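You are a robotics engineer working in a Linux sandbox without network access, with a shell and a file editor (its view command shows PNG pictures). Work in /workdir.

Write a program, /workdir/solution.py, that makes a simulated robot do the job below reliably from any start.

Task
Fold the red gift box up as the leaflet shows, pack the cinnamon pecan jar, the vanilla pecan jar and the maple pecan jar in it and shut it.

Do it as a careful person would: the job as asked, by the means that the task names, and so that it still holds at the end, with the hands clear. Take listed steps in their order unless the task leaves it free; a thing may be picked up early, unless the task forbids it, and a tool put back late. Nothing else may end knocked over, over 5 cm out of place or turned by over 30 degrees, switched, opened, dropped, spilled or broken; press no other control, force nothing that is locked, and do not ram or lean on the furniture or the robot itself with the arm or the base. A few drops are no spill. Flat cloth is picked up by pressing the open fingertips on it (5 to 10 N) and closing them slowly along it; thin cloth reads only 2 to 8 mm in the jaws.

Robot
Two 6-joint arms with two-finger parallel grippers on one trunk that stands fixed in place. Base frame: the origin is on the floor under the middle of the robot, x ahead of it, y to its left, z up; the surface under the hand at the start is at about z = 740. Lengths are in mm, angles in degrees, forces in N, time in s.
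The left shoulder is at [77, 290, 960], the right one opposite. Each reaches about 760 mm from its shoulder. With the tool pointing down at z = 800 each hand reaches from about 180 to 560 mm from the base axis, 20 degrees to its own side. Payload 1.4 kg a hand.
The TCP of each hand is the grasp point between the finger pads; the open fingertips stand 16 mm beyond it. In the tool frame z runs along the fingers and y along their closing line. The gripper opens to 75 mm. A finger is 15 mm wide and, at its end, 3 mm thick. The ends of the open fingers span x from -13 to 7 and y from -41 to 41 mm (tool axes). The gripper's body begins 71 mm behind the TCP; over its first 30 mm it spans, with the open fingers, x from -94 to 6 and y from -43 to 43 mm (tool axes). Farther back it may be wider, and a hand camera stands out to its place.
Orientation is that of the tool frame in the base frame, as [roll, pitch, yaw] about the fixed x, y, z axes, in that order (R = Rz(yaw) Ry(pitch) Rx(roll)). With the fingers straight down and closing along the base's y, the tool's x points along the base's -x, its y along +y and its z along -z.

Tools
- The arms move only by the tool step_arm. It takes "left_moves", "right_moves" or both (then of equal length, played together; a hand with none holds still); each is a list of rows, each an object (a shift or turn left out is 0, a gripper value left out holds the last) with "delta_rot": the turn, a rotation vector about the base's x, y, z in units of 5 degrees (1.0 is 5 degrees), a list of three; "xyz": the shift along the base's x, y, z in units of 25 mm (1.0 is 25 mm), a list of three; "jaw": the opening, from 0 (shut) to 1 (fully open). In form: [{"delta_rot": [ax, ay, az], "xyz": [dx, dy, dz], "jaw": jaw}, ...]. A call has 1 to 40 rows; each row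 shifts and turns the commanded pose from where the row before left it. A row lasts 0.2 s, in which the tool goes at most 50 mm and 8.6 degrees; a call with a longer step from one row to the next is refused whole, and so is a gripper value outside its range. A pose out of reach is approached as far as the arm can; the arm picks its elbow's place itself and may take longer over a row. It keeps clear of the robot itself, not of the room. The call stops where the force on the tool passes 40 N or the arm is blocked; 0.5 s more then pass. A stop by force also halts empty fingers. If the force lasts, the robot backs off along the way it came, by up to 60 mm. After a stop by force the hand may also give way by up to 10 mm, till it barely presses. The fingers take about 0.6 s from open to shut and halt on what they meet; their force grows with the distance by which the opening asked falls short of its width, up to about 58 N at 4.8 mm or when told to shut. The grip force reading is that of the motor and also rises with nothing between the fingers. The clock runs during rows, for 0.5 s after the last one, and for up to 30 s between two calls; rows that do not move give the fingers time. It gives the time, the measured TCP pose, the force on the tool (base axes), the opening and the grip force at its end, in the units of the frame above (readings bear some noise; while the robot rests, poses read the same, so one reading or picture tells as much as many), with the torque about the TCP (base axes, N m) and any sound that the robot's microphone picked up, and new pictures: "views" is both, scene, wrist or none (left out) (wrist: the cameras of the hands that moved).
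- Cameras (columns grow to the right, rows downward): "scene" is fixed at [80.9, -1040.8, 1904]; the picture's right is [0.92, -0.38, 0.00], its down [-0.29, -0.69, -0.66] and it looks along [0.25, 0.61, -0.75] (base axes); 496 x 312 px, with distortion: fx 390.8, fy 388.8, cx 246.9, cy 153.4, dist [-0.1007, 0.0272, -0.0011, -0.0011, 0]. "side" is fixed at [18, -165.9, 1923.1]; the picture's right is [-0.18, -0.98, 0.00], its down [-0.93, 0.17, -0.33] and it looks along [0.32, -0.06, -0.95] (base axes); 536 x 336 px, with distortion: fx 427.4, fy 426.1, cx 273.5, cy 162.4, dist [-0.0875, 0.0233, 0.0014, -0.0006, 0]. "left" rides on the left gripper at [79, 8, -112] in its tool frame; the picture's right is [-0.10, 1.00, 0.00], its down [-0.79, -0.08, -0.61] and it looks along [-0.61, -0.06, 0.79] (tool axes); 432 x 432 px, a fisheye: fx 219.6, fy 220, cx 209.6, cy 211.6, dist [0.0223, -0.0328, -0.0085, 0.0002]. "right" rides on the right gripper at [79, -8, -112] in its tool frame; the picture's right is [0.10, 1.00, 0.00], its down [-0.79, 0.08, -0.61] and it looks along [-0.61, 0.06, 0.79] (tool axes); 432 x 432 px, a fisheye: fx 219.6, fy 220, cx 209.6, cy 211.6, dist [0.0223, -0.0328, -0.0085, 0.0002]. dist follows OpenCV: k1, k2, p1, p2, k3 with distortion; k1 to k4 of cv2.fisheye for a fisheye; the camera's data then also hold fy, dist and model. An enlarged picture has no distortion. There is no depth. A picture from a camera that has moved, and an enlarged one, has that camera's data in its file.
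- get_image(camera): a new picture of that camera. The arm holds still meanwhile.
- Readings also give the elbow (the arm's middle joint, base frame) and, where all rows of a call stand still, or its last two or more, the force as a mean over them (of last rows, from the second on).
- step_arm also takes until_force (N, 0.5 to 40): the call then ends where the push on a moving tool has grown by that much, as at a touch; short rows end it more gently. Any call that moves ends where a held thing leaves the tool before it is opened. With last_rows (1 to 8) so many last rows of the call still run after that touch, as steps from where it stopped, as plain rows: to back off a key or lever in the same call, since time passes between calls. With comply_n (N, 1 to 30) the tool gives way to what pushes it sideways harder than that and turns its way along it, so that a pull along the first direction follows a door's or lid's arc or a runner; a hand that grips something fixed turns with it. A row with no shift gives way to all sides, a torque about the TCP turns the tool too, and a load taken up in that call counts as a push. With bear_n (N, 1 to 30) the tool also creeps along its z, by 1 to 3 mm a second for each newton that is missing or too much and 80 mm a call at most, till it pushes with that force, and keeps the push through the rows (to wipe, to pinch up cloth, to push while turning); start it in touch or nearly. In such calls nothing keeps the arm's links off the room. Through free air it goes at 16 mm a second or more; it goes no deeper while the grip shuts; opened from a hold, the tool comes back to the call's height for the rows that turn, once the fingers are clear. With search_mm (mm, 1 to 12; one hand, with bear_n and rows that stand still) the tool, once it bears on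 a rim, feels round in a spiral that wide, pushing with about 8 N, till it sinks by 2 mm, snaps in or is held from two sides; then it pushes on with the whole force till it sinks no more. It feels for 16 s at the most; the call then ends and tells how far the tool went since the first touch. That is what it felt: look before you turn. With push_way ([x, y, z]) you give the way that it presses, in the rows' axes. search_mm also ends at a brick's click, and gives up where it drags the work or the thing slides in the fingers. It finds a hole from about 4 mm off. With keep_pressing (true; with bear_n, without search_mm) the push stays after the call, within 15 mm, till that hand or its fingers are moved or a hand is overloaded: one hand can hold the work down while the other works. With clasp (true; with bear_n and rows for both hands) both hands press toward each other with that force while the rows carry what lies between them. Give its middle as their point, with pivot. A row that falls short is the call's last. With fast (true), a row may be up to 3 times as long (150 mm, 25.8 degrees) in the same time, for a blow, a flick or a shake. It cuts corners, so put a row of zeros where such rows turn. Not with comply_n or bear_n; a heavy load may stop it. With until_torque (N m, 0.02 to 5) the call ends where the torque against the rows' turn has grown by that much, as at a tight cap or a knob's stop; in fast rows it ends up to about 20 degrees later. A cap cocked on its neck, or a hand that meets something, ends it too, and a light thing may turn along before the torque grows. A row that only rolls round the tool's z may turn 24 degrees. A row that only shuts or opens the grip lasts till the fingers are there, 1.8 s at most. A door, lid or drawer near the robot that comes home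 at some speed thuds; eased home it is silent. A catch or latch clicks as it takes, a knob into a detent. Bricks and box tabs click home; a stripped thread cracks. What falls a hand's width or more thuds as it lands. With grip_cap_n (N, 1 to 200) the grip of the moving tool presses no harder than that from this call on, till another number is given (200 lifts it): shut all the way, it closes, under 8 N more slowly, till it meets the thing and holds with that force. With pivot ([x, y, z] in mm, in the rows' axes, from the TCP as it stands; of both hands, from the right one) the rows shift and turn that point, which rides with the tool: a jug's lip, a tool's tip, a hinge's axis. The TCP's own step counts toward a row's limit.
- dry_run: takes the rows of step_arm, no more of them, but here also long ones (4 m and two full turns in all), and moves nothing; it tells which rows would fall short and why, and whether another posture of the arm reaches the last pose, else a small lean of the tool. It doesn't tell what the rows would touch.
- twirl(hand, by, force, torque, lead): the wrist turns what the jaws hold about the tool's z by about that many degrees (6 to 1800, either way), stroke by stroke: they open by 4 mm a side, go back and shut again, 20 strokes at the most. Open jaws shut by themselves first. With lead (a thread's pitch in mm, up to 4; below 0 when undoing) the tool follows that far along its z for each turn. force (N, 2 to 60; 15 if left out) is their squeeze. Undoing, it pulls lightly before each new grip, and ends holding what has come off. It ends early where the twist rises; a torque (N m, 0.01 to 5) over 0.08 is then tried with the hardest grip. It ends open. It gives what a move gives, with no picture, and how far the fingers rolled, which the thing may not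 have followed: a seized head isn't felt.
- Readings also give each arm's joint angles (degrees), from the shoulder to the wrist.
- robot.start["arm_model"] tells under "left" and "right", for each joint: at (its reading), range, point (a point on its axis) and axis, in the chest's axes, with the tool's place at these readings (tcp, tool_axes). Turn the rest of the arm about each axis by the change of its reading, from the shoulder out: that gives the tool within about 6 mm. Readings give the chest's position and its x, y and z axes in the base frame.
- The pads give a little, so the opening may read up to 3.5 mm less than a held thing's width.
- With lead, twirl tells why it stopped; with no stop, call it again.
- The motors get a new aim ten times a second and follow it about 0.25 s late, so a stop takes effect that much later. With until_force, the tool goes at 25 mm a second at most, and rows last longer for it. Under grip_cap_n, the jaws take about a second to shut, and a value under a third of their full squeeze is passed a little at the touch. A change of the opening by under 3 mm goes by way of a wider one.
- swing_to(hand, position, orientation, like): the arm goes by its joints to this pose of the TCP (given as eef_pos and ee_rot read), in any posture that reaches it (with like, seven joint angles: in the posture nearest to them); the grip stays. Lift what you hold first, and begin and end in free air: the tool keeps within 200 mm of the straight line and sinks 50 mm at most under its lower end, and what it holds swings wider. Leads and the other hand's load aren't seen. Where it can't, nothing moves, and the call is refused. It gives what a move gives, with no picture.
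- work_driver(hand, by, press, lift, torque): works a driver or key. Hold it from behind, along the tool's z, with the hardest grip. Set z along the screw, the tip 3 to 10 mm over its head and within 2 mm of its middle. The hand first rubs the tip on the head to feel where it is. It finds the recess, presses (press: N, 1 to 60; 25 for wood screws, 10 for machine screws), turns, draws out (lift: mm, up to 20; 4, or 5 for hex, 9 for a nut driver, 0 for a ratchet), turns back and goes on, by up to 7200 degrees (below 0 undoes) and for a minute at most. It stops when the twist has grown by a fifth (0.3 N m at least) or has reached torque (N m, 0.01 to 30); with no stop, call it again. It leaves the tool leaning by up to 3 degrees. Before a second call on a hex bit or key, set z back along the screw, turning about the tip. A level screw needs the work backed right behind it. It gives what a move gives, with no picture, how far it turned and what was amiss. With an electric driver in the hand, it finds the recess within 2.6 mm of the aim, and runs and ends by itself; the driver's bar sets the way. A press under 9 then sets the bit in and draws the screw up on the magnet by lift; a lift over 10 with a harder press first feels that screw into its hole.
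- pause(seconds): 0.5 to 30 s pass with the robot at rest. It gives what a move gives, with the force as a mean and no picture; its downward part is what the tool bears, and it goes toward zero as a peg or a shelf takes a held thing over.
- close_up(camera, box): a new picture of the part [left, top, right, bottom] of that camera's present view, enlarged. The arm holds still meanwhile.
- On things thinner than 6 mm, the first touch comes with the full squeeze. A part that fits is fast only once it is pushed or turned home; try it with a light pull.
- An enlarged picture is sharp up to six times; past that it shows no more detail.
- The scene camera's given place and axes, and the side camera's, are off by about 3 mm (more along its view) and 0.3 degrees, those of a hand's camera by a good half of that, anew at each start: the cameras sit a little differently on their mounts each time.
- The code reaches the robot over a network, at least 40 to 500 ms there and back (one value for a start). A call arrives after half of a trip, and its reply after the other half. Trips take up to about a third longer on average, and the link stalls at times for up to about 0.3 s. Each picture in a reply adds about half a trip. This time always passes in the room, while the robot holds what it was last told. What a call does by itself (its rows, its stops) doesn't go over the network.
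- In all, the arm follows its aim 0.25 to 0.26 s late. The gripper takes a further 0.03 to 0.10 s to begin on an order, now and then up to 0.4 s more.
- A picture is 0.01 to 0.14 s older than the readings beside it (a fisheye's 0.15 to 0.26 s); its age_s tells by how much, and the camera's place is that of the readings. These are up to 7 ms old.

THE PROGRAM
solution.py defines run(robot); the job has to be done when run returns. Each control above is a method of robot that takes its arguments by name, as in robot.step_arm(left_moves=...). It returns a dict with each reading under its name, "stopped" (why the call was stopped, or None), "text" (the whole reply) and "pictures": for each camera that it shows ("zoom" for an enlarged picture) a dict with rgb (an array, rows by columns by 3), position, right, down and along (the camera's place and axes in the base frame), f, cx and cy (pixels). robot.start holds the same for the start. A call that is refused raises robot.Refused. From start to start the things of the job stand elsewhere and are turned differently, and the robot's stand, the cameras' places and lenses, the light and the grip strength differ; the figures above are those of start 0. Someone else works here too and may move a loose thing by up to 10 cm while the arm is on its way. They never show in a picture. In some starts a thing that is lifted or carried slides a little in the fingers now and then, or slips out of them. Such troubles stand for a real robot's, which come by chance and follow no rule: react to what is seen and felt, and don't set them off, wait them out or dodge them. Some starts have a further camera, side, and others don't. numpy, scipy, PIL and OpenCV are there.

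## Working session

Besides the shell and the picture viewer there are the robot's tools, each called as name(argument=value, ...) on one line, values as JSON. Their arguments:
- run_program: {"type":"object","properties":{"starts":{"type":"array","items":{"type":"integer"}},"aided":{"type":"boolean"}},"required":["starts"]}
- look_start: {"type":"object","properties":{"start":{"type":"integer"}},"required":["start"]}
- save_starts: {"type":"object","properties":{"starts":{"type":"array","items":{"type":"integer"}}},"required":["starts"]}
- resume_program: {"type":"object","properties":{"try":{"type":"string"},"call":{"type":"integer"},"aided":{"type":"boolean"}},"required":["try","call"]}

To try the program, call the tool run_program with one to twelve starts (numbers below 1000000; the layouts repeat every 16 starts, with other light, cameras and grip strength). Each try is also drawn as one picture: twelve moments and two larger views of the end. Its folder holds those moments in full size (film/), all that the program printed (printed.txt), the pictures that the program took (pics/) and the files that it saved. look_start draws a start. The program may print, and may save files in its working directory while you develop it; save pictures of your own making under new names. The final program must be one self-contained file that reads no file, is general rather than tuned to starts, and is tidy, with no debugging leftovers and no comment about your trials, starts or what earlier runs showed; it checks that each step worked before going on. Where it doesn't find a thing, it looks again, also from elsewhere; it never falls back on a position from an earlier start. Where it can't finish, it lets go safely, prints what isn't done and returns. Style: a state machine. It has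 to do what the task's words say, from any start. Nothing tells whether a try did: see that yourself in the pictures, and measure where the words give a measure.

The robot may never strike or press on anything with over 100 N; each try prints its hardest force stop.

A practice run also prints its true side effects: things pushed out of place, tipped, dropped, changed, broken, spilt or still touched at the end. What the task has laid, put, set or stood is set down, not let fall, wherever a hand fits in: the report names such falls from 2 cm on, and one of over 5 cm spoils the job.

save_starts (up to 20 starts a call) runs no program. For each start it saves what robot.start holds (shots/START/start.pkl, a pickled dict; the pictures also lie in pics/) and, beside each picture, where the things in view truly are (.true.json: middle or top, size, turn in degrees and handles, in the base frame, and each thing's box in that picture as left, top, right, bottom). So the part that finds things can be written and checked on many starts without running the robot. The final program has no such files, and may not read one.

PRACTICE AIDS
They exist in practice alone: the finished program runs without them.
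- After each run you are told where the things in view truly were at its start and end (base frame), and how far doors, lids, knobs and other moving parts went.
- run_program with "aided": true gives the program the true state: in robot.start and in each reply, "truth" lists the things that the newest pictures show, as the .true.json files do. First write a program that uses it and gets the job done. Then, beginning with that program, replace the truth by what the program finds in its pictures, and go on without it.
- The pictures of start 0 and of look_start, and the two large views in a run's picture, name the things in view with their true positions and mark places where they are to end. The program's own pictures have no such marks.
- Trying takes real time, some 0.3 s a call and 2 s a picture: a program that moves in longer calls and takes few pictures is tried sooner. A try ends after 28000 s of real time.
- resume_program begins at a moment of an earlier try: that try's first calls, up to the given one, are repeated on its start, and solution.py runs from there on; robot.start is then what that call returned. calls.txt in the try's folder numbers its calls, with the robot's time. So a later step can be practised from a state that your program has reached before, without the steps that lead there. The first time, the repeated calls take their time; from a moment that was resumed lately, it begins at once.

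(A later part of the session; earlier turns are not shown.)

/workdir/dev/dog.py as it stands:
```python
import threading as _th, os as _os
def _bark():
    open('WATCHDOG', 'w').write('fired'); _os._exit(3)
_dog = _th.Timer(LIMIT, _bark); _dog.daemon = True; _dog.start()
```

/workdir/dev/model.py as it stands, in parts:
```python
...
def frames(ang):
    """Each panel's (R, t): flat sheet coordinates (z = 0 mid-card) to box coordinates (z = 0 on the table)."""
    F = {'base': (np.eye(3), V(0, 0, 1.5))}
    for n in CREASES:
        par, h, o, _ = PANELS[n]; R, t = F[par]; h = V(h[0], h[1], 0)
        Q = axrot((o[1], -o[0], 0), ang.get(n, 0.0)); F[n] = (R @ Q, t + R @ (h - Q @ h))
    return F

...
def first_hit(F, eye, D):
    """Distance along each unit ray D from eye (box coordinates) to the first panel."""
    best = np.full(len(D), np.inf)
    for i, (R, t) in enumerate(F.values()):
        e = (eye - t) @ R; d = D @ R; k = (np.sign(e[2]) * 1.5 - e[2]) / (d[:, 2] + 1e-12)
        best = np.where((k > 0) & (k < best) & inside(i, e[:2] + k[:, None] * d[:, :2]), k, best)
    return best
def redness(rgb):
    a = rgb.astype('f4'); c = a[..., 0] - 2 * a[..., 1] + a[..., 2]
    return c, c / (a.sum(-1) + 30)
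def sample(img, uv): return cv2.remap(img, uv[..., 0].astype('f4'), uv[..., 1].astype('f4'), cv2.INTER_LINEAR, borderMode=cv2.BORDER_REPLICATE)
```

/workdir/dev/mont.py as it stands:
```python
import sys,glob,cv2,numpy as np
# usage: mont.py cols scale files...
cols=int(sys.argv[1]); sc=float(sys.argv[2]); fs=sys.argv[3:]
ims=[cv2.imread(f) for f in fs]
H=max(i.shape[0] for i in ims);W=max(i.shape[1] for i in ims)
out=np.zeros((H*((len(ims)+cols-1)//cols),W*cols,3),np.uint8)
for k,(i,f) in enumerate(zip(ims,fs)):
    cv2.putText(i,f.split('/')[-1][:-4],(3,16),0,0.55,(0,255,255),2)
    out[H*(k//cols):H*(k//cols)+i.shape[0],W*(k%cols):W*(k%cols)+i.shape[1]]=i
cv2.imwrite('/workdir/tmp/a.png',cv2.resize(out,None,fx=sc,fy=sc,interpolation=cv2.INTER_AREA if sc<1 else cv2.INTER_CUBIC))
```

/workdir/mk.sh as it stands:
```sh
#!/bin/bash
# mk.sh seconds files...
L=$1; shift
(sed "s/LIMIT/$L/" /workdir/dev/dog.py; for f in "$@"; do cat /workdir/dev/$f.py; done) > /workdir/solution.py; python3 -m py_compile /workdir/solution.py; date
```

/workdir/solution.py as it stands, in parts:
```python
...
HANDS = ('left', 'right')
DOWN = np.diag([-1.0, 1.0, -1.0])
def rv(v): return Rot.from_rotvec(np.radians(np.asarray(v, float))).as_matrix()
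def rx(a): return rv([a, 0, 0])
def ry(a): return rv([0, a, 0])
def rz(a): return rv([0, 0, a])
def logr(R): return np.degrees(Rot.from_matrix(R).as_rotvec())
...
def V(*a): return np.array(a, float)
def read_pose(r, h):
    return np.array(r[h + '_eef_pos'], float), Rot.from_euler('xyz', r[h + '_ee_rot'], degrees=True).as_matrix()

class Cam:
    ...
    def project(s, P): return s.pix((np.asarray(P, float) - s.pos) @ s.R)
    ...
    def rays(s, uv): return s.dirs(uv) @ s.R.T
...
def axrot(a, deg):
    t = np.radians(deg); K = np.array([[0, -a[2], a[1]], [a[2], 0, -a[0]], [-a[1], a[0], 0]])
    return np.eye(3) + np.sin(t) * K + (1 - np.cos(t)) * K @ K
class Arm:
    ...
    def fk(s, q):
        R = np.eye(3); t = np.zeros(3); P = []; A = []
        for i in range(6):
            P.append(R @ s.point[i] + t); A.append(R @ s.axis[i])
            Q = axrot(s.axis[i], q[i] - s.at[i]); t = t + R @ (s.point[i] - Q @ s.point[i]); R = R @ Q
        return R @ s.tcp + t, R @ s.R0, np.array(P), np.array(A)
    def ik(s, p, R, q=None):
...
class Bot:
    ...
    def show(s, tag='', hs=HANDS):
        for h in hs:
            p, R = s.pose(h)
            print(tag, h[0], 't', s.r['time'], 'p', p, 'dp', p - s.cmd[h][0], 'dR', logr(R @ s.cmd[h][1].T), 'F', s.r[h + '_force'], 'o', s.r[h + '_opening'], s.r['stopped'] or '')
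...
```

```bash
cd /workdir
cat > dev/see.py <<'EOF'
class Box:
    """Where the box lies and how far each crease is folded."""
    def __init__(s, x, y, yaw, ang=None):
        s.x, s.y, s.yaw = x, y, yaw; s.ang = dict.fromkeys(CREASES, 0.0); s.ang.update(ang or {})
    @property
    def R(s): return rz(s.yaw)
    @property
    def t(s): return V(s.x, s.y, TABLE)
    def world(s, p): return np.asarray(p, float) @ s.R.T + s.t
    def local(s, p): return (np.asarray(p, float) - s.t) @ s.R
    def vec(s): return np.r_[s.x, s.y, s.yaw, [s.ang[n] for n in CREASES]]
    @staticmethod
    def of(v): return Box(v[0], v[1], v[2], dict(zip(CREASES, v[3:])))
    def placed(s):
        F = frames(s.ang); Rb = axrot((0, 0, 1), s.yaw)
        return Rb @ np.array([f[0] for f in F.values()]), np.array([f[1] for f in F.values()]) @ Rb.T + s.t

def put(placed, idx, pts): return np.einsum('nij,nj->ni', placed[0][idx], pts) + placed[1][idx]

def outline_matches(cam, box, rad):
    """Points of the box's outline in this view, each with the red-to-background edge found near it."""
    pl = box.placed(); F = frames(box.ang); eye = box.local(cam.pos)
    face = np.sign(((cam.pos - pl[1]) * pl[0][:, :, 2]).sum(1))
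    pts = S_PTS + np.outer(face[S_IDX], (0, 0, 1.5))
    u = cam.project(put(pl, S_IDX, pts)); t = cam.project(put(pl, S_IDX, pts + np.cross(S_NRM, (0, 0, 1)))) - u
    n = np.c_[t[:, 1], -t[:, 0]] / (np.linalg.norm(t, axis=1)[:, None] + 1e-9)
    n *= np.sign(((cam.project(put(pl, S_IDX, pts + S_NRM)) - u) * n).sum(1))[:, None]
    H, W = cam.rgb.shape[:2]
    ok = (u > 4).all(1) & (u < (W - 5, H - 5)).all(1) & ((put(pl, S_IDX, pts) - cam.pos) @ cam.R[:, 2] > 20)
    if cam.model == 'fisheye': ok &= np.linalg.norm(u - cam.c, axis=1) < 215
    i = np.flatnonzero(ok)
    for px in (1.5, 4):
        i = i[np.isinf(first_hit(F, eye, cam.rays(u[i] + px * n[i]) @ box.R))]
    if not len(i): return i, pts[i], u[i], n[i], 0
    u, n = u[i], n[i]
    if not hasattr(cam, 'red'): cam.red = redness(cam.rgb) + (cam.rgb[..., 1].astype('f4'),)
    ks = np.arange(-rad - 2.5, rad + 2.51, .5); L = u[:, None] + ks[None, :, None] * n[:, None]
    C, rho, G = (sample(im, L) for im in cam.red)
    good = (rho[:, :-10] > .17) & (rho[:, 10:] < .08) & (G[:, 10:] > np.maximum(G[:, :-10] * 1.2, 70))
    k = np.argmax(np.where(good, (rho[:, 3:-7] - rho[:, 7:-3]) - np.abs(ks[5:-5]) * .002, -9), 1); j = np.arange(len(k)); ok = good[j, k]
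    Wn = np.stack([C[j, k + m] for m in range(11)], 1); d = np.maximum(Wn[:, :-1] - Wn[:, 1:], 0) ** 2 + 1e-6
    off = ks[k] + (d * (np.arange(10) * .5 + .25)).sum(1) / d.sum(1)
    return S_IDX[i[ok]], pts[i[ok]], (u + n * off[:, None])[ok], n[ok], len(i)

def fit_box(cams, box, sd_box, sd_cams, radii=(12, 8, 5, 3, 3)):
    """Refines the box, and the cameras in place, from the outline. Returns the box, its spread, the cameras' covariances and the matches per view."""
    nb = 3 + len(CREASES); x0 = np.r_[box.vec(), np.zeros(6 * len(cams))]; x = x0.copy()
    sd = np.r_[sd_box, np.ravel([[a] * 3 + [b] * 3 for a, b in sd_cams])]; free = np.flatnonzero(sd > 0)
    home = [(c.pos.copy(), c.R.copy()) for c in cams]
    def set_cams(x):
        for k, c in enumerate(cams):
            c.pos = home[k][0] + x[nb + 6 * k:nb + 6 * k + 3]; c.R = rv(x[nb + 6 * k + 3:nb + 6 * k + 6]) @ home[k][1]
    def resid(x):
        set_cams(x); pl = Box.of(x[:nb]).placed()
        return np.concatenate([((c.project(put(pl, m[0], m[1])) - m[2]) * m[3]).sum(1) for c, m in zip(cams, M)])
    for rad in radii:
        set_cams(x); M = [outline_matches(c, Box.of(x[:nb]), rad) for c in cams]
        r0 = resid(x); J = np.stack([(resid(x + .01 * (np.arange(len(x)) == k)) - r0) / .01 for k in free], 1); dx = np.zeros(len(free))
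        for it in range(8):
            w = 1 / (1 + ((r0 + J @ dx) / (rad / (1 + .7 * it))) ** 2) / (rad / 3) ** 2
            A = J.T @ (J * w[:, None]) + np.diag(sd[free] ** -2.0)
            dx = np.linalg.solve(A, -J.T @ (w * r0) - (x - x0)[free] / sd[free] ** 2)
        x[free] += dx
    r = np.abs(resid(x)); cov = np.zeros((len(x), len(x))); cov[np.ix_(free, free)] = np.linalg.inv(A)
    hits = [int((p < 1.5).sum()) for p in np.split(r, np.cumsum([len(m[0]) for m in M])[:-1])]
    return Box.of(x[:nb]), np.sqrt(np.diag(cov))[:nb], [cov[nb + 6 * k:nb + 6 * k + 6, nb + 6 * k:nb + 6 * k + 6] for k in range(len(cams))], hits
EOF
cat > dev/move.py <<'EOF'
class Hand:
    """One arm: its kinematics, its calibration and the pose it was last sent to."""
    PRIOR = V(1.5, 1.5, 1.5, 4, 4, 4, 15, 15, 15, 1.5, 1.5)
    def __init__(s, name, start):
        s.name = name; s.arm = Arm(start['arm_model'][name], start['chest position'])
        s.info = np.diag(s.PRIOR ** -2.0); s.sum = s.info @ np.r_[np.zeros(9), 1, 1.5]; s.cal = np.zeros(11)
        s.jaw = start[name + '_opening']; s.nudge = np.zeros(3); s.update(start); s.rebase()
    def update(s, r):
        s.read = read_pose(r, s.name); s.q = np.array(r[s.name + '_joint angles'])[Arm.J]
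        s.force = np.array(r[s.name + '_force']); s.opening = r[s.name + '_opening']
    def rebase(s):
        s.cmd = s.read; s.aim = s.pose(); s.bias = np.zeros(6)
    def sag(s, q):
        p, R, P, A = s.arm.fk(q); com = p + R @ V(-44, 0, -130)
        return V(*[0.0069 * A[j] @ np.cross(com - P[j], (0, 0, -1)) for j in (3, 4)])
    def offsets(s, q): return s.cal[:6] + np.r_[0, 0, 0, s.cal[9:] * s.sag(q), 0]
    def pose(s):
        q = s.arm.ik(*s.read, s.q)[0]; p0, R0 = s.arm.fk(q)[:2]; p, R = s.arm.fk(q + s.offsets(q))[:2]
        return s.read[0] + p - p0 + s.cal[6:9] + s.nudge, R @ R0.T @ s.read[1]
    def to_read(s, p, R, q):
        p = p - s.cal[6:9] - s.nudge; off = s.offsets(q); s.arm.range += off[:, None]
        qt, miss = s.arm.ik(p, R, q + off); s.arm.range -= off[:, None]
        q = qt - s.offsets(qt); pr, Rr = s.arm.fk(q)[:2]
        return pr, Rr, q, miss
    def camera(s, pic):
        c = Cam(pic); p, R = s.pose(); Q = R @ s.read[1].T
        c.pos = p + Q @ (c.pos - s.read[0]); c.R = Q @ c.R; return c
    def learn(s, before, cam, cov):
        p, R = s.pose(); w = logr(cam.R @ before.R.T); seen = cam.pos + rv(w) @ (p - before.pos)
        p0, _, P, A = s.arm.fk(s.q + s.offsets(s.q)); J = np.vstack([np.radians(np.cross(A, p0 - P).T), A.T])
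        X = np.c_[J, np.eye(6)[:, :3], J[:, 3:5] * s.sag(s.q)]; err = np.r_[seen - p + s.nudge, w]
        W = np.linalg.inv(np.diag(V(1, 1, 1, .25, .25, .25) ** 2) + cov)
        s.info += X.T @ W @ X; s.sum += X.T @ W @ (err + X @ s.cal); s.cal = np.linalg.solve(s.info, s.sum)
        s.aim = s.pose(); s.bias = np.r_[s.cmd[0] - s.read[0], logr(s.cmd[1] @ s.read[1].T)]
        return err

class Rig:
    """Both arms, moved along paths of true poses."""
    def __init__(s, robot):
        s.robot = robot; s.r = robot.start; s.hands = {h: Hand(h, s.r) for h in HANDS}; s.calls = 0
    def take(s, r):
        s.r = r
        for h in s.hands.values(): h.update(r)
    def go(s, paths, step=25.0, turn=7.0, **options):
        """paths: for each hand a list of (position, axes, opening or None); lists are played together."""
        count = max(len(p) for p in paths.values())
        paths = {h: list(p) + [p[-1]] * (count - len(p)) for h, p in paths.items()}
        rows = {h: [] for h in paths}; q = {h: s.hands[h].q for h in paths}
        for k in range(count):
            legs = {h: (s.hands[h].aim, p[k][0] - s.hands[h].aim[0], logr(p[k][1] @ s.hands[h].aim[1].T)) for h, p in paths.items()}
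            n = int(max(max(np.linalg.norm(d) / step, np.linalg.norm(w) / turn) for _, d, w in legs.values()) + .999) or 1
            for name, ((p0, R0), d, w) in legs.items():
                h = s.hands[name]; j0 = h.jaw; j1 = j0 if paths[name][k][2] is None else paths[name][k][2]
                for t in np.arange(1, n + 1) / n:
                    h.aim = p0 + t * d, rv(t * w) @ R0; h.jaw = j0 + t * (j1 - j0)
                    p, R, q[name], miss = h.to_read(*h.aim, q[name]); p = p + h.bias[:3]; R = rv(h.bias[3:]) @ R
                    if miss > 2: print('  REACH', name, round(miss, 1), q[name])
                    rows[name].append({'xyz': ((p - h.cmd[0]) / 25).tolist(), 'delta_rot': (logr(R @ h.cmd[1].T) / 5).tolist(), 'jaw': float(np.clip(h.jaw / 75, 0, 1))})
                    h.cmd = p, R
        for k in range(0, len(next(iter(rows.values()))), 40):
            s.take(s.robot.step_arm(**{h + '_moves': r[k:k + 40] for h, r in rows.items()}, **options))
            if s.r['stopped']:
                print('  STOP', s.r['stopped'])
                for h in paths: s.hands[h].rebase()
                return False
        return True
    def settle(s, names, tol=0.7, tries=4):
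        for _ in range(tries):
            todo = {}
            for name in names:
                h = s.hands[name]; p, R = h.pose(); err = np.r_[h.aim[0] - p, logr(h.aim[1] @ R.T)]
                if np.abs(err[:3]).max() > tol or np.abs(err[3:]).max() > 1:
                    h.bias += .8 * np.clip(err, -10, 10); todo[name] = [(*h.aim, None)]
            if not todo: return
            s.go(todo)
    def wrist(s, name): return s.hands[name].camera(s.robot.get_image(camera=name)['pictures'][name])
EOF
cat > dev/exp.py <<'EOF'
import copy
np.set_printoptions(precision=1, suppress=True, linewidth=200)
LOG = open('log.txt', 'w')
def print(*a): LOG.write(' '.join(str(x) for x in a) + '\n'); LOG.flush()
NAMES = {'front wall': 'front', 'back wall': 'back', 'lid': 'lid', 'tuck flap': 'flap'}
for _a, _b in (('left', 'L'), ('right', 'R')):
    NAMES.update({_a + ' ' + k: v + _b for k, v in {'outer wall': 'outer', 'wall top': 'top', 'inner wall': 'inner', 'front ear': 'fear', 'back ear': 'bear', 'lid wing': 'wing'}.items()})
class Spy:
    def __init__(s, robot): s._r = robot; s.start = robot.start; s.Refused = robot.Refused; s.n = 0; s.T = {}; s.note(robot.start)
    def note(s, r):
        for t in r.get('truth') or []: s.T[t['name']] = t
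        for line in (r.get('text') or '').split('\n'):
            if line and not line.startswith(('time', 'left_', 'right_', 'chest', 'left joints', 'right joints', 'truth')) and 'picture' not in line[:40]: print('   >', s.n, line[:200])
    def __getattr__(s, k):
        def f(**kw):
            r = getattr(s._r, k)(**kw); s.n += 1; s.note(r); return r
        return f
    def angles(s): return {NAMES[k[13:]]: t['now'] for k, t in s.T.items() if k[13:] in NAMES}
    def box(s):
        t = s.T['red gift box']; return Box(t['centre'][0], t['centre'][1], t['yaw'] + 90, s.angles())
def zoom(rig, name, P, half):
    c = rig.fixed[name]; u = c.project(P); w = half * c.f[0] / np.linalg.norm(P - c.pos); H, W = c.size
    return rig.robot.close_up(camera=name, box=[int(max(u[0] - w * 1.6, 0)), int(max(u[1] - w, 0)), int(min(u[0] + w * 1.6, W)), int(min(u[1] + w, H))])['pictures']['zoom']
def snap(rig, tag, P=None, half=170, cams=('scene', 'side'), wrists=()):
    sp = rig.robot; b = sp.box() if 'red gift box' in sp.T else rig.box; sp.T = {k: v for k, v in sp.T.items() if k[13:] not in NAMES}
    for c in cams:
        cv2.imwrite('%03d_%s_%s.png' % (sp.n, tag, c), zoom(rig, c, b.world((20, 0, 40) if P is None else P), half)['rgb'][..., ::-1])
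    for h in wrists: cv2.imwrite('%03d_%s_%s.png' % (sp.n, tag, h), rig.wrist(h).rgb[:336, :, ::-1])
    b = sp.box(); t = sp.T['red gift box']
    print('#', sp.n, tag, 't', rig.r.get('time'), 'box', t['centre'], t['yaw'] + 90, t['tilt'], ' '.join('%s=%d' % (k, v) for k, v in sorted(sp.angles().items()) if abs(v) > .5))
def tell(rig, tag, box, names=HANDS):
    for n in names:
        h = rig.hands[n]; p, R = h.pose()
        print('  ', rig.robot.n, tag, n[0], 'tip', box.local(p + 16 * R[:, 2]), 'err', (p + 16 * R[:, 2] - h.aim[0] - 16 * h.aim[1][:, 2]) @ box.R, 'F', h.force @ box.R, 'o', h.opening)
def keep(rig, name='state'):
    pickle.dump((rig.hands, rig.fixed, rig.box, rig.robot.n), open('%s.pkl' % name, 'wb')); print('KEEP', name, rig.robot.n)
def begin(robot, saved=None):
    sp = Spy(robot)
    if saved:
        import base64
        rig = Rig.__new__(Rig); rig.robot = sp; rig.hands, rig.fixed, rig.box, sp.n = pickle.loads(base64.b64decode(saved)); rig.take(sp.pause(seconds=.5)); return rig
    rig = Rig(sp); rig.fixed = {k: Cam(v) for k, v in robot.start['pictures'].items() if k not in HANDS}
    for c in rig.fixed.values(): c.size = c.rgb.shape[:2]; c.rgb = None
    box = rig.box = sp.box()
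    def look():
        for n, h in rig.hands.items():
            c = rig.wrist(n); c0 = copy.copy(c)
            _, _, cov, hits = fit_box([c], box, np.zeros(19), [(15, 5)], (30, 24, 16, 10, 6, 4, 3))
            if hits[0] > 80: print('cal', n, hits, h.learn(c0, c, cov[0]))
    for x, y, z, a, b_, c_ in ((330, 130, 900, 0, 0, 0), (330, 100, 830, -30, 0, -50), (400, 130, 830, -10, -30, 20), (280, 150, 830, 15, 15, -20), (330, 140, 830, 0, 0, -80)):
        rig.go({n: [(V(x, sg * y + box.y / 2, z), rx(sg * a) @ ry(b_) @ rz(sg * c_) @ DOWN, 0)] for n, sg in (('left', 1), ('right', -1))}); look()
    for h in rig.hands.values(): print(h.cal)
    return rig
def tip(box, p, R, jaw=None, at=(0, 0, 16)):
    R = box.R @ R @ DOWN; return box.world(p) - R @ V(*at), R, jaw
EOF
cat > dev/e3.py <<'EOF'
def run(robot):
    rig = begin(robot); box = rig.box; L, Rt = rig.hands['left'], rig.hands['right']
    RL = rx(-30) @ rz(0); RR = rx(30)
    rig.go({'left': [tip(box, (0, 30, 15), RL, 0)], 'right': [tip(box, (0, -250, 15), RR, 0)]}); rig.settle(HANDS); tell(rig, 'above', box)
    keep(rig)
    for z in (8, 5, 3, 1, -1, -3, -6):
        rig.go({'left': [tip(box, (0, 30, z), RL)], 'right': [tip(box, (0, -250, max(z, -1)), RR)]}); tell(rig, 'z%d' % z, box)
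    snap(rig, 'down', (0, -230, 20), 60)
    for y in (-244, -241, -239, -237, -235):
        rig.go({'right': [tip(box, (0, y, 0), RR)]}, step=2); tell(rig, 'y%d' % y, box, ['right'])
    snap(rig, 'push', (0, -230, 20), 60, ('scene',))
    for a in (2, 4, 8, 15):
        r = 132; rig.go({'right': [tip(box, (0, -103 - r * np.cos(np.radians(a)), r * np.sin(np.radians(a))), RR)]}, step=3); tell(rig, 'a%d' % a, box, ['right'])
        snap(rig, 'a%d' % a, (0, -200, 20), 80, ('scene',))
    snap(rig, 'end')
EOF
./mk.sh 300 base model see move exp e3
```

```text
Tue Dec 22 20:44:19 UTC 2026
```

run_program(starts=[0], aided=true)

```text
start 0: the program crashed; ended at 20 s after 20 calls; force stops 0; side effects: none; picture: runs/005_start0/film.png
truly, at the start (base frame, mm): red gift box middle [343.0, -43.0, 741.0], turned -79.0 degrees; cinnamon pecan jar middle [578.0, 121.0, 761.0], turned -10.0 degrees; red gift box inside top [347.0, -42.0, 743.0], turned -79.0 degrees; vanilla pecan jar middle [331.0, 439.0, 761.0], turned -167.0 degrees; maple pecan jar middle [287.0, -488.0, 761.0], turned -29.0 degrees; red gift box left wall top middle [311.0, 126.0, 741.0], turned to 0.0 degrees (shut 90.0, open 0.0); red gift box left outer wall middle [318.0, 91.0, 741.0], turned to -0.0 degrees (shut 90.0, open 0.0); red gift box left inner wall middle [305.0, 161.0, 741.0], turned to 0.0 degrees (shut 90.0, open 0.0); red gift box right front ear middle [281.0, -182.0, 741.0], turned to -0.0 degrees (shut 90.0, open 0.0); red gift box front wall middle [256.0, -60.0, 741.0], turned to 0.0 degrees (shut 90.0, open 0.0); red gift box right outer wall middle [369.0, -176.0, 741.0], turned to -0.0 degrees (shut 90.0, open 0.0); red gift box left back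 ear middle [406.0, 96.0, 741.0], turned to 0.0 degrees (shut 90.0, open 0.0); red gift box left front ear middle [234.0, 63.0, 741.0], turned to -0.0 degrees (shut 90.0, open 0.0); red gift box right wall top middle [376.0, -212.0, 741.0], turned to 0.0 degrees (shut 90.0, open 0.0); red gift box right back ear middle [453.0, -149.0, 741.0], turned to 0.0 degrees (shut 90.0, open 0.0); red gift box back wall middle [431.0, -26.0, 741.0], turned to -0.0 degrees (shut 90.0, open 0.0)
truly, at the end (base frame, mm): red gift box middle [343.0, -43.0, 741.0], turned -79.0 degrees; cinnamon pecan jar middle [578.0, 121.0, 761.0], turned -10.0 degrees; red gift box inside top [347.0, -42.0, 743.0], turned -79.0 degrees; vanilla pecan jar middle [331.0, 439.0, 761.0], turned -167.0 degrees; maple pecan jar middle [287.0, -488.0, 761.0], turned -29.0 degrees; red gift box right inner wall middle [382.0, -246.0, 741.0], turned to 0.0 degrees (shut 90.0, open 0.0); red gift box right wall top middle [376.0, -212.0, 741.0], turned to 0.0 degrees (shut 90.0, open 0.0); red gift box left outer wall middle [318.0, 91.0, 741.0], turned to -0.0 degrees (shut 90.0, open 0.0); red gift box back wall middle [431.0, -26.0, 741.0], turned to -0.0 degrees (shut 90.0, open 0.0); red gift box front wall middle [256.0, -60.0, 741.0], turned to 0.0 degrees (shut 90.0, open 0.0); red gift box left back ear middle [406.0, 96.0, 741.0], turned to 0.0 degrees (shut 90.0, open 0.0); red gift box right outer wall middle [369.0, -176.0, 741.0], turned to -0.0 degrees (shut 90.0, open 0.0); red gift box left front ear middle [234.0, 63.0, 741.0], turned to -0.0 degrees (shut 90.0, open 0.0); ramekin middle [395.0, -420.0, 763.0], turned -86.0 degrees; red gift box left wall top middle [311.0, 126.0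, 741.0], turned to 0.0 degrees (shut 90.0, open 0.0); red gift box right back ear middle [453.0, -149.0, 741.0], turned to 0.0 degrees (shut 90.0, open 0.0)
truly, parts that move: red gift box left wall top turns from 90 (shut) to 0 (open) degrees: 0 at the start, 0 to 0 on the way, 0 at the end; red gift box left outer wall turns from 90 (shut) to 0 (open) degrees: -0 at the start, -0 to -0 on the way, -0 at the end; red gift box left inner wall turns from 90 (shut) to 0 (open) degrees: 0 at the start, 0 to 0 on the way, 0 at the end; red gift box right front ear turns from 90 (shut) to 0 (open) degrees: -0 at the start, -0 to -0 on the way, -0 at the end; red gift box front wall turns from 90 (shut) to 0 (open) degrees: 0 at the start, 0 to 0 on the way, 0 at the end; red gift box right outer wall turns from 90 (shut) to 0 (open) degrees: -0 at the start, -0 to -0 on the way, -0 at the end; red gift box left back ear turns from 90 (shut) to 0 (open) degrees: 0 at the start, 0 to 0 on the way, 0 at the end; red gift box left front ear turns from 90 (shut) to 0 (open) degrees: -0 at the start, -0 to -0 on the way, -0 at the end
Traceback (most recent call last):
  File "solution.py", line 337, in run
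    keep(rig)
    ~~~~^^^^^
  File "solution.py", line 313, in keep
    pickle.dump((rig.hands, rig.fixed, rig.box, rig.robot.n), open('%s.pkl' % name, 'wb')); print('KEEP', name, rig.robot.n)
    ~~~~~~~~~~~^^^^^^^^^^^^^^^^^^^^^^^^^^^^^^^^^^^^^^^^^^^^^^^^^^^^^^^^^^^^^^^^^^^^^^^^^^^
_pickle.PicklingError: Can't pickle <class '<run_path>.Hand'>: import of module '<run_path>' failed
```

```bash
cd /workdir; d=$(ls -d runs/* | tail -1); cat $d/log.txt | cut -c1-200 | head -70; python3 dev/mont.py 3 0.9 $d/0*.png
```

```text
   > 2 taken
cal left [282] [ 0.1  0.1 -1.3  1.8 -0.2 -1. ]
   > 3 taken
cal right [279] [ 0.4 -2.1  1.  -1.8 -0.4  1.8]
   > 5 taken
cal left [268] [-0.6 -2.1  0.7 -0.2 -0.5  0. ]
   > 6 taken
cal right [264] [ 0.7 -0.2 -0.2  0.4 -0.   0.3]
   > 8 taken
cal left [175] [ 4.4  2.  -1.6 -0.3  0.1 -0.3]
   > 9 taken
cal right [196] [-0.7 -1.6 -0.4 -0.1 -0.   0.2]
   > 11 taken
cal left [222] [ 1.6  0.  -2.  -0.4 -0.7  0.5]
   > 12 taken
cal right [245] [ 1.7  0.4 -0.6 -0.2 -0.2 -0.5]
   > 14 taken
cal left [250] [-2.3  1.3 -2.5 -0.   0.3 -0.2]
   > 15 taken
cal right [243] [-0.3  0.3 -0.9 -0.1  0.3  0. ]
[ 0.3  0.6 -1.2  1.1  1.6 -0.7 -2.8 -2.  -3.3  0.7  0.5]
[ 0.3  0.1 -0.4  0.6  1.5 -1.5  0.4  0.9 -0.   1.1  0.8]
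   20 above l tip [ 0.3 29.7 15.3] err [ 0.3 -0.3  0.3] F [0.3 0.  1.1] o 0.0
   20 above r tip [  -0.4 -249.6   15.2] err [-0.4  0.4  0.2] F [ 2.8 -1.2 -0.7] o 0.0[ WARN:0@0.007] global loadsave.cpp:275 findDecoder imread_('runs/005_start0/0*.png'): can't open/read file: check file path/integrity
Traceback (most recent call last):
  File "/workdir/dev/mont.py", line 5, in <module>
    H=max(i.shape[0] for i in ims);W=max(i.shape[1] for i in ims)
  File "/workdir/dev/mont.py", line 5, in <genexpr>
    H=max(i.shape[0] for i in ims);W=max(i.shape[1] for i in ims)
          ^^^^^^^
AttributeError: 'NoneType' object has no attribute 'shape'
```

```bash
cd /workdir; cat >> dev/dog.py <<'EOF'
import sys as _sys
__name__ = 'sol'
class _Mod:
    def __getattr__(s, k):
        try: return globals()[k]
        except KeyError: raise AttributeError(k)
_sys.modules['sol'] = _Mod()
EOF
python3 - <<'EOF'
s=open('dev/exp.py').read()
s=s.replace("        import base64\n","").replace("pickle.loads(base64.b64decode(saved))","pickle.load(open('/workdir/runs/' + saved + '.pkl', 'rb'))").replace("('time', 'left_'","('taken', 'time', 'left_'")
open('dev/exp.py','w').write(s)
EOF
cat > show.sh <<'EOF'
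#!/bin/bash
# show.sh cols scale glob
cd /workdir; d=$(ls -d runs/* | tail -1); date; echo $d; grep -v '^cal' $d/log.txt | cut -c1-220 | tail -${N:-70}; [ -n "$1" ] && python3 dev/mont.py $1 $2 $d/${3:-[0-9]*}.png
EOF
chmod +x show.sh; ./mk.sh 300 base model see move exp e3
```

```text
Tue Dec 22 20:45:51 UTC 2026
```

run_program(starts=[0], aided=true)

```text
start 0: the program ran to its end; ended at 35 s after 44 calls; force stops 0; side effects: gift box is still touched; picture: runs/006_start0/film.png
truly, at the start (base frame, mm): red gift box middle [343.0, -43.0, 741.0], turned -79.0 degrees; cinnamon pecan jar middle [578.0, 121.0, 761.0], turned -10.0 degrees; red gift box inside top [347.0, -42.0, 743.0], turned -79.0 degrees; vanilla pecan jar middle [331.0, 439.0, 761.0], turned -167.0 degrees; maple pecan jar middle [287.0, -488.0, 761.0], turned -29.0 degrees; red gift box left wall top middle [311.0, 126.0, 741.0], turned to 0.0 degrees (shut 90.0, open 0.0); red gift box left outer wall middle [318.0, 91.0, 741.0], turned to -0.0 degrees (shut 90.0, open 0.0); red gift box left inner wall middle [305.0, 161.0, 741.0], turned to 0.0 degrees (shut 90.0, open 0.0); red gift box right front ear middle [281.0, -182.0, 741.0], turned to -0.0 degrees (shut 90.0, open 0.0); red gift box front wall middle [256.0, -60.0, 741.0], turned to 0.0 degrees (shut 90.0, open 0.0); red gift box right outer wall middle [369.0, -176.0, 741.0], turned to -0.0 degrees (shut 90.0, open 0.0); red gift box left back ear middle [406.0, 96.0, 741.0], turned to 0.0 degrees (shut 90.0, open 0.0); red gift box left front ear middle [234.0, 63.0, 741.0], turned to -0.0 degrees (shut 90.0, open 0.0); red gift box right wall top middle [376.0, -212.0, 741.0], turned to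 0.0 degrees (shut 90.0, open 0.0); red gift box right back ear middle [453.0, -149.0, 741.0], turned to 0.0 degrees (shut 90.0, open 0.0); red gift box back wall middle [431.0, -26.0, 741.0], turned to -0.0 degrees (shut 90.0, open 0.0)
truly, at the end (base frame, mm): red gift box middle [344.0, -47.0, 741.0], turned -79.0 degrees; cinnamon pecan jar middle [578.0, 121.0, 761.0], turned -10.0 degrees; red gift box inside top [348.0, -46.0, 743.0], turned -79.0 degrees; vanilla pecan jar middle [331.0, 439.0, 761.0], turned -167.0 degrees; maple pecan jar middle [287.0, -488.0, 761.0], turned -29.0 degrees; red gift box right inner wall middle [383.0, -250.0, 741.0], turned to -0.0 degrees (shut 90.0, open 0.0); red gift box right wall top middle [377.0, -216.0, 741.0], turned to -0.0 degrees (shut 90.0, open 0.0); red gift box left outer wall middle [319.0, 87.0, 741.0], turned to 0.0 degrees (shut 90.0, open 0.0); red gift box back wall middle [432.0, -30.0, 741.0], turned to 0.0 degrees (shut 90.0, open 0.0); red gift box front wall middle [257.0, -64.0, 742.0], turned to 0.0 degrees (shut 90.0, open 0.0); red gift box right outer wall middle [370.0, -180.0, 741.0], turned to 0.0 degrees (shut 90.0, open 0.0); red gift box left back ear middle [407.0, 92.0, 742.0], turned to 0.0 degrees (shut 90.0, open 0.0); red gift box left front ear middle [235.0, 59.0, 742.0], turned to 0.0 degrees (shut 90.0, open 0.0); red gift box left wall top middle [312.0, 122.0, 742.0], turned to -0.0 degrees (shut 90.0, open 0.0); red gift box right back ear middle [454.0, -153.0, 742.0], turned to 0.0 degrees (shut 90.0, open 0.0); ramekin middle [395.0, -420.0, 763.0], turned -86.0 degrees
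truly, parts that move: red gift box left wall top turns from 90 (shut) to 0 (open) degrees: 0 at the start, 0 to 0 on the way, -0 at the end; red gift box left outer wall turns from 90 (shut) to 0 (open) degrees: -0 at the start, -0 to -0 on the way, 0 at the end; red gift box left inner wall turns from 90 (shut) to 0 (open) degrees: 0 at the start, 0 to 0 on the way, 0 at the end; red gift box right front ear turns from 90 (shut) to 0 (open) degrees: -0 at the start, -0 to -0 on the way, 0 at the end; red gift box front wall turns from 90 (shut) to 0 (open) degrees: 0 at the start, 0 to 0 on the way, 0 at the end; red gift box right outer wall turns from 90 (shut) to 0 (open) degrees: -0 at the start, -0 to -0 on the way, 0 at the end; red gift box left back ear turns from 90 (shut) to 0 (open) degrees: 0 at the start, 0 to 0 on the way, 0 at the end; red gift box left front ear turns from 90 (shut) to 0 (open) degrees: -0 at the start, -0 to -0 on the way, 0 at the end
```

```bash
/workdir/show.sh 3 0.8
```

```text
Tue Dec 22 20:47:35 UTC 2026
runs/006_start0
[ 0.5  0.5 -1.1  1.   1.6 -0.5 -2.  -1.1 -3.4  0.8  0. ]
[ 0.4  0.  -0.3  0.5  1.5 -1.5  0.9  0.9 -0.3  1.1  0.5]
   19 above l tip [ 0.5 29.3 15. ] err [ 0.5 -0.7  0. ] F [-0.3  1.6 -1.8] o 0.0
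   19 above r tip [  -0.1 -250.5   15.7] err [-0.1 -0.5  0.7] F [-2.7  0.5  1.4] o 0.0
KEEP state 19
   20 z8 l tip [ 0.2 28.9  9.8] err [ 0.2 -1.1  1.8] F [ 0.9 -0.6  0.8] o 0.0
   20 z8 r tip [   0.3 -250.1    9.6] err [ 0.3 -0.1  1.6] F [-0.9  0.6  1.1] o 0.0
   21 z5 l tip [ 0.  29.5  5.8] err [ 0.  -0.5  0.8] F [-1.2  0.8  2.2] o 0.0
   21 z5 r tip [   0.2 -250.     6.4] err [ 0.2 -0.   1.4] F [-1.6  0.2  0.4] o 0.0
   22 z3 l tip [ 0.1 28.9  4.2] err [ 0.1 -1.1  1.2] F [-0.5  0.8  1.8] o 0.0
   22 z3 r tip [  -0.  -250.1    4.2] err [-0.  -0.1  1.2] F [-0.4 -0.2  1.4] o 0.0
   23 z1 l tip [ 0.5 29.4  2.2] err [ 0.5 -0.6  1.2] F [0.  0.6 2.4] o 0.0
   23 z1 r tip [   0.3 -250.2    2.4] err [ 0.3 -0.2  1.4] F [-0.9 -0.3  1.5] o 0.0
   24 z-1 l tip [-0.2 28.9  1.5] err [-0.2 -1.1  2.5] F [-2.   3.   5.2] o 0.0
   24 z-1 r tip [   0.4 -250.2    0.3] err [ 0.4 -0.2  1.3] F [-0.6  0.4  2.5] o 0.0
   25 z-3 l tip [-0.5 28.1  1.4] err [-0.5 -1.9  4.4] F [-1.   4.2  6.4] o 0.0
   25 z-3 r tip [   0.3 -250.2    0.3] err [ 0.3 -0.2  1.3] F [-0.5  0.7  1.6] o 0.0
   26 z-6 l tip [ 0.1 26.1  0.7] err [ 0.1 -3.9  6.7] F [ 0.8  2.5 10. ] o 0.0
   26 z-6 r tip [   0.3 -250.2    0.3] err [ 0.3 -0.2  1.3] F [-0.2  0.4  0.6] o 0.0
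   > 27 9.16 times; it has an f, cx and cy of its own
   > 28 7.87 times; it has an f, cx and cy of its own
# 28 down t 24.3 box [344.0, -46.0, 741.0] 11.0 0 
   29 y-244 r tip [   0.2 -247.5    0.2] err [ 0.2 -3.5  0.2] F [ 2.3 -5.6  2.7] o 0.0
   30 y-241 r tip [  -0.  -245.     0.2] err [-0.  -4.   0.2] F [ 3.6 -5.9  4.9] o 0.0
   31 y-239 r tip [  -0.2 -243.4    0.3] err [-0.2 -4.4  0.3] F [ 2.8 -5.2  2.3] o 0.0
   32 y-237 r tip [  -0.3 -243.     0.2] err [-0.3 -6.   0.2] F [ 2.1 -8.   1.9] o 0.0
   33 y-235 r tip [  -0.4 -242.7    0. ] err [-0.4 -7.7  0. ] F [ 1.9 -8.2  5.2] o 0.0
   > 34 9.16 times; it has an f, cx and cy of its own
# 34 push t 29.1 box [344.0, -46.0, 741.0] 11.0 0 
   35 a2 r tip [   0.6 -243.1    0.8] err [ 0.6 -8.2 -3.8] F [ 2.9 -4.4 -1.1] o 0.0
   > 36 6.96 times; it has an f, cx and cy of its own
# 36 a2 t 30.1 box [344.0, -46.0, 741.0] 11.0 0 
   37 a4 r tip [   0.2 -235.9    7.4] err [ 0.2 -1.2 -1.8] F [ 0.9 -1.1 -2.1] o 0.0
   > 38 7.02 times; it has an f, cx and cy of its own
# 38 a4 t 31.2 box [344.0, -47.0, 741.0] 11.0 0 
   39 a8 r tip [   0.4 -235.1   16.8] err [ 0.4 -1.4 -1.6] F [ 1.6 -1.2 -0.5] o 0.0
   > 40 7.02 times; it has an f, cx and cy of its own
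# 40 a8 t 32.6 box [344.0, -47.0, 741.0] 11.0 0 
   41 a15 r tip [  -0.3 -230.8   32.4] err [-0.3 -0.2 -1.7] F [ 0.6  0.4 -2.1] o 0.0
   > 42 7.02 times; it has an f, cx and cy of its own
# 42 a15 t 34.5 box [344.0, -47.0, 741.0] 11.0 0 
   > 43 3.52 times; it has an f, cx and cy of its own
   > 44 2.70 times; it has an f, cx and cy of its own
# 44 end t 34.5 box [344.0, -47.0, 741.0] 11.0 0 
```

View /workdir/tmp/a.png

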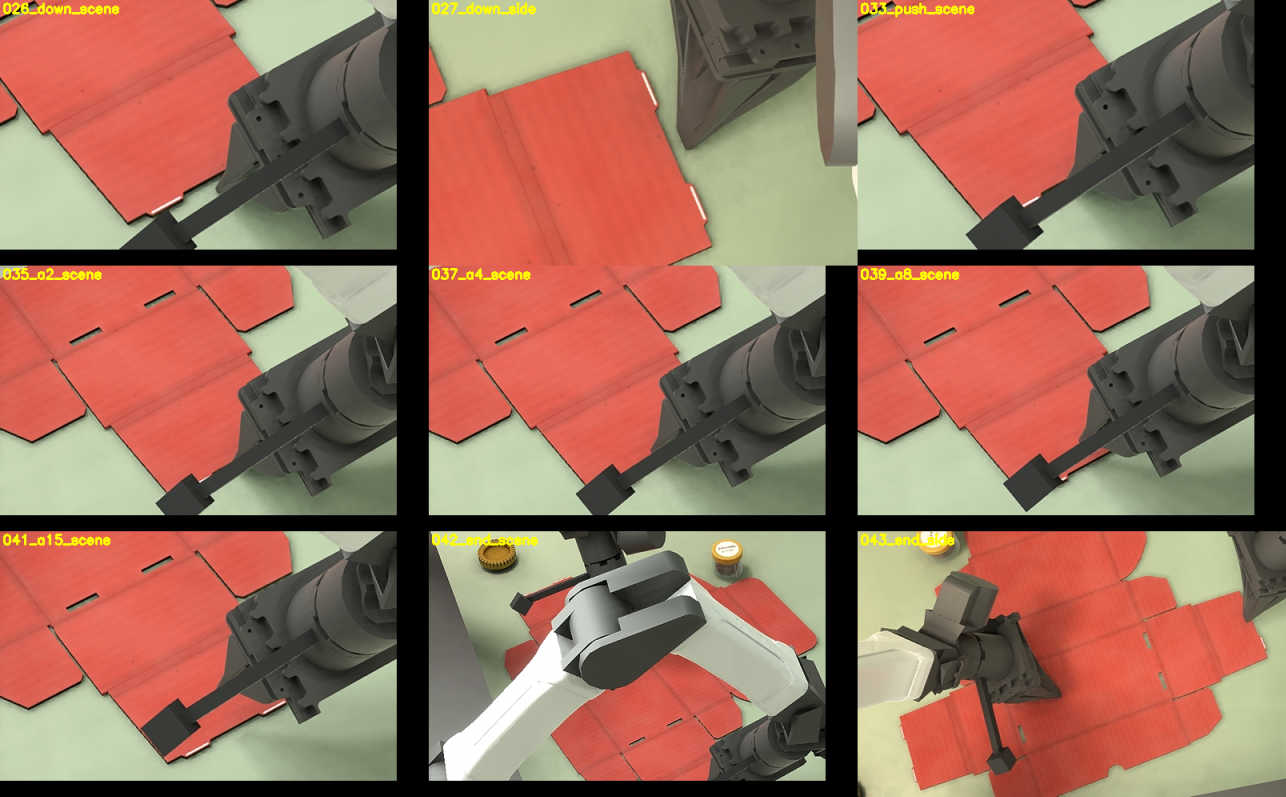

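```bash
cd /workdir; sed -n '18,22p' runs/006_start0/calls.txt | cut -c1-150; sed -i "s/and 'picture' not in line\[:40\]/and 'picture' not in line[:40] and 'times; it has' not in line/" dev/exp.py
cat > dev/e4.py <<'EOF'
def run(robot):
    rig = begin(robot, '006_start0/state'); box = rig.box; L, Rt = rig.hands['left'], rig.hands['right']
    RL = rx(-8)
    rig.go({'left': [tip(box, (0, 50, 12), RL, 30)]}); rig.settle(['left'])
    for z in (6, 3, 0, -3, -6):
        rig.go({'left': [tip(box, (0, 50, z), RL)]}); tell(rig, 'z%d' % z, box, ['left'])
    for name, RR, jaw, at in (('A', rx(15), 75, (0, -37.5, 16)), ('B', rx(45), 75, (0, -39, 16)), ('C', rz(-90), 0, (6.5, 0, 16)), ('D', rx(0), 0, (0, 3, 16))):
        print('=====', name)
        snap(rig, name, (0, -200, 20), 80, ('side',)); box = rig.robot.box()
        rig.go({'right': [tip(box, (0, -260, 40), RR, jaw, at), tip(box, (0, -246, 8), RR, jaw, at)]}); rig.settle(['right'])
        for z in (0, -2, -4):
            rig.go({'right': [tip(box, (0, -246, z), RR, jaw, at)]}); print('   z', z, box.local(Rt.pose()[0] + Rt.pose()[1] @ at), Rt.force @ box.R)
        rig.go({'right': [tip(box, (0, -232, -3), RR, jaw, at)]}, step=2); print('   push', box.local(Rt.pose()[0] + Rt.pose()[1] @ at), Rt.force @ box.R)
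        for a in (1, 3, 6):
            r = 130; rig.go({'right': [tip(box, (0, -103 - r * np.cos(np.radians(a)), r * np.sin(np.radians(a))), RR, jaw, at)]}, step=2); print('   a', a, box.local(Rt.pose()[0] + Rt.pose()[1] @ at), Rt.force @ box.R)
        snap(rig, name + 'up', (0, -200, 20), 80, ('scene',), ['right'])
        rig.go({'right': [tip(box, (0, -260, 25), RR, jaw, at)]})
EOF
./mk.sh 300 base model see move exp e4
```

```text
18 18.1 s step_arm
19 18.9 s step_arm
20 19.7 s step_arm
21 20.4 s step_arm
22 21.2 s step_arm
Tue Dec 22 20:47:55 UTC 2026
```

resume_program(try="006_start0", call=19, aided=true)

```text
start 0: the program ran to its end; ended at 81 s after 64 calls; force stops 0; side effects: gift box is still touched; picture: runs/007_start0/film.png
truly, at the start (base frame, mm): red gift box middle [343.0, -43.0, 741.0], turned -79.0 degrees; cinnamon pecan jar middle [578.0, 121.0, 761.0], turned -10.0 degrees; red gift box inside top [347.0, -42.0, 743.0], turned -79.0 degrees; vanilla pecan jar middle [331.0, 439.0, 761.0], turned -167.0 degrees; maple pecan jar middle [287.0, -488.0, 761.0], turned -29.0 degrees; red gift box left wall top middle [311.0, 126.0, 741.0], turned to 0.0 degrees (shut 90.0, open 0.0); red gift box left outer wall middle [318.0, 91.0, 741.0], turned to -0.0 degrees (shut 90.0, open 0.0); red gift box left inner wall middle [305.0, 161.0, 741.0], turned to 0.0 degrees (shut 90.0, open 0.0); red gift box right front ear middle [281.0, -182.0, 741.0], turned to -0.0 degrees (shut 90.0, open 0.0); red gift box front wall middle [256.0, -60.0, 741.0], turned to 0.0 degrees (shut 90.0, open 0.0); red gift box right outer wall middle [369.0, -176.0, 741.0], turned to -0.0 degrees (shut 90.0, open 0.0); red gift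 box left back ear middle [406.0, 96.0, 741.0], turned to 0.0 degrees (shut 90.0, open 0.0); red gift box left front ear middle [234.0, 63.0, 741.0], turned to -0.0 degrees (shut 90.0, open 0.0); red gift box right wall top middle [376.0, -212.0, 741.0], turned to 0.0 degrees (shut 90.0, open 0.0); red gift box right back ear middle [453.0, -149.0, 741.0], turned to 0.0 degrees (shut 90.0, open 0.0); red gift box back wall middle [431.0, -26.0, 741.0], turned to -0.0 degrees (shut 90.0, open 0.0)
truly, at the end (base frame, mm): red gift box middle [343.0, -43.0, 741.0], turned -79.0 degrees; cinnamon pecan jar middle [578.0, 121.0, 761.0], turned -10.0 degrees; red gift box inside top [347.0, -42.0, 743.0], turned -79.0 degrees; vanilla pecan jar middle [331.0, 439.0, 761.0], turned -167.0 degrees; maple pecan jar middle [287.0, -488.0, 761.0], turned -29.0 degrees; red gift box right inner wall middle [382.0, -246.0, 743.0], turned to 1.1 degrees (shut 90.0, open 0.0); red gift box left outer wall middle [318.0, 90.0, 741.0], turned to 0.0 degrees (shut 90.0, open 0.0); red gift box right wall top middle [376.0, -212.0, 742.0], turned to 1.0 degrees (shut 90.0, open 0.0); red gift box back wall middle [431.0, -26.0, 741.0], turned to 0.0 degrees (shut 90.0, open 0.0); red gift box front wall middle [256.0, -60.0, 742.0], turned to 0.0 degrees (shut 90.0, open 0.0); red gift box left back ear middle [406.0, 96.0, 742.0], turned to 0.0 degrees (shut 90.0, open 0.0); red gift box left front ear middle [234.0, 63.0, 742.0], turned to 0.0 degrees (shut 90.0, open 0.0); red gift box left wall top middle [311.0, 126.0, 742.0], turned to -0.0 degrees (shut 90.0, open 0.0); ramekin middle [395.0, -420.0, 763.0], turned -86.0 degrees; red gift box right outer wall middle [369.0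, -177.0, 741.0], turned to -0.0 degrees (shut 90.0, open 0.0); red gift box left inner wall middle [304.0, 160.0, 742.0], turned to -0.0 degrees (shut 90.0, open 0.0)
truly, parts that move: red gift box left wall top turns from 90 (shut) to 0 (open) degrees: 0 at the start, 0 to 0 on the way, -0 at the end; red gift box left outer wall turns from 90 (shut) to 0 (open) degrees: -0 at the start, -0 to -0 on the way, 0 at the end; red gift box left inner wall turns from 90 (shut) to 0 (open) degrees: 0 at the start, 0 to 0 on the way, -0 at the end; red gift box right front ear turns from 90 (shut) to 0 (open) degrees: -0 at the start, -0 to -0 on the way, -0 at the end; red gift box front wall turns from 90 (shut) to 0 (open) degrees: 0 at the start, 0 to 0 on the way, 0 at the end; red gift box right outer wall turns from 90 (shut) to 0 (open) degrees: -0 at the start, -0 to 4.5 on the way, -0 at the end; red gift box left back ear turns from 90 (shut) to 0 (open) degrees: 0 at the start, 0 to 0 on the way, 0 at the end; red gift box left front ear turns from 90 (shut) to 0 (open) degrees: -0 at the start, -0 to -0 on the way, 0 at the end
```

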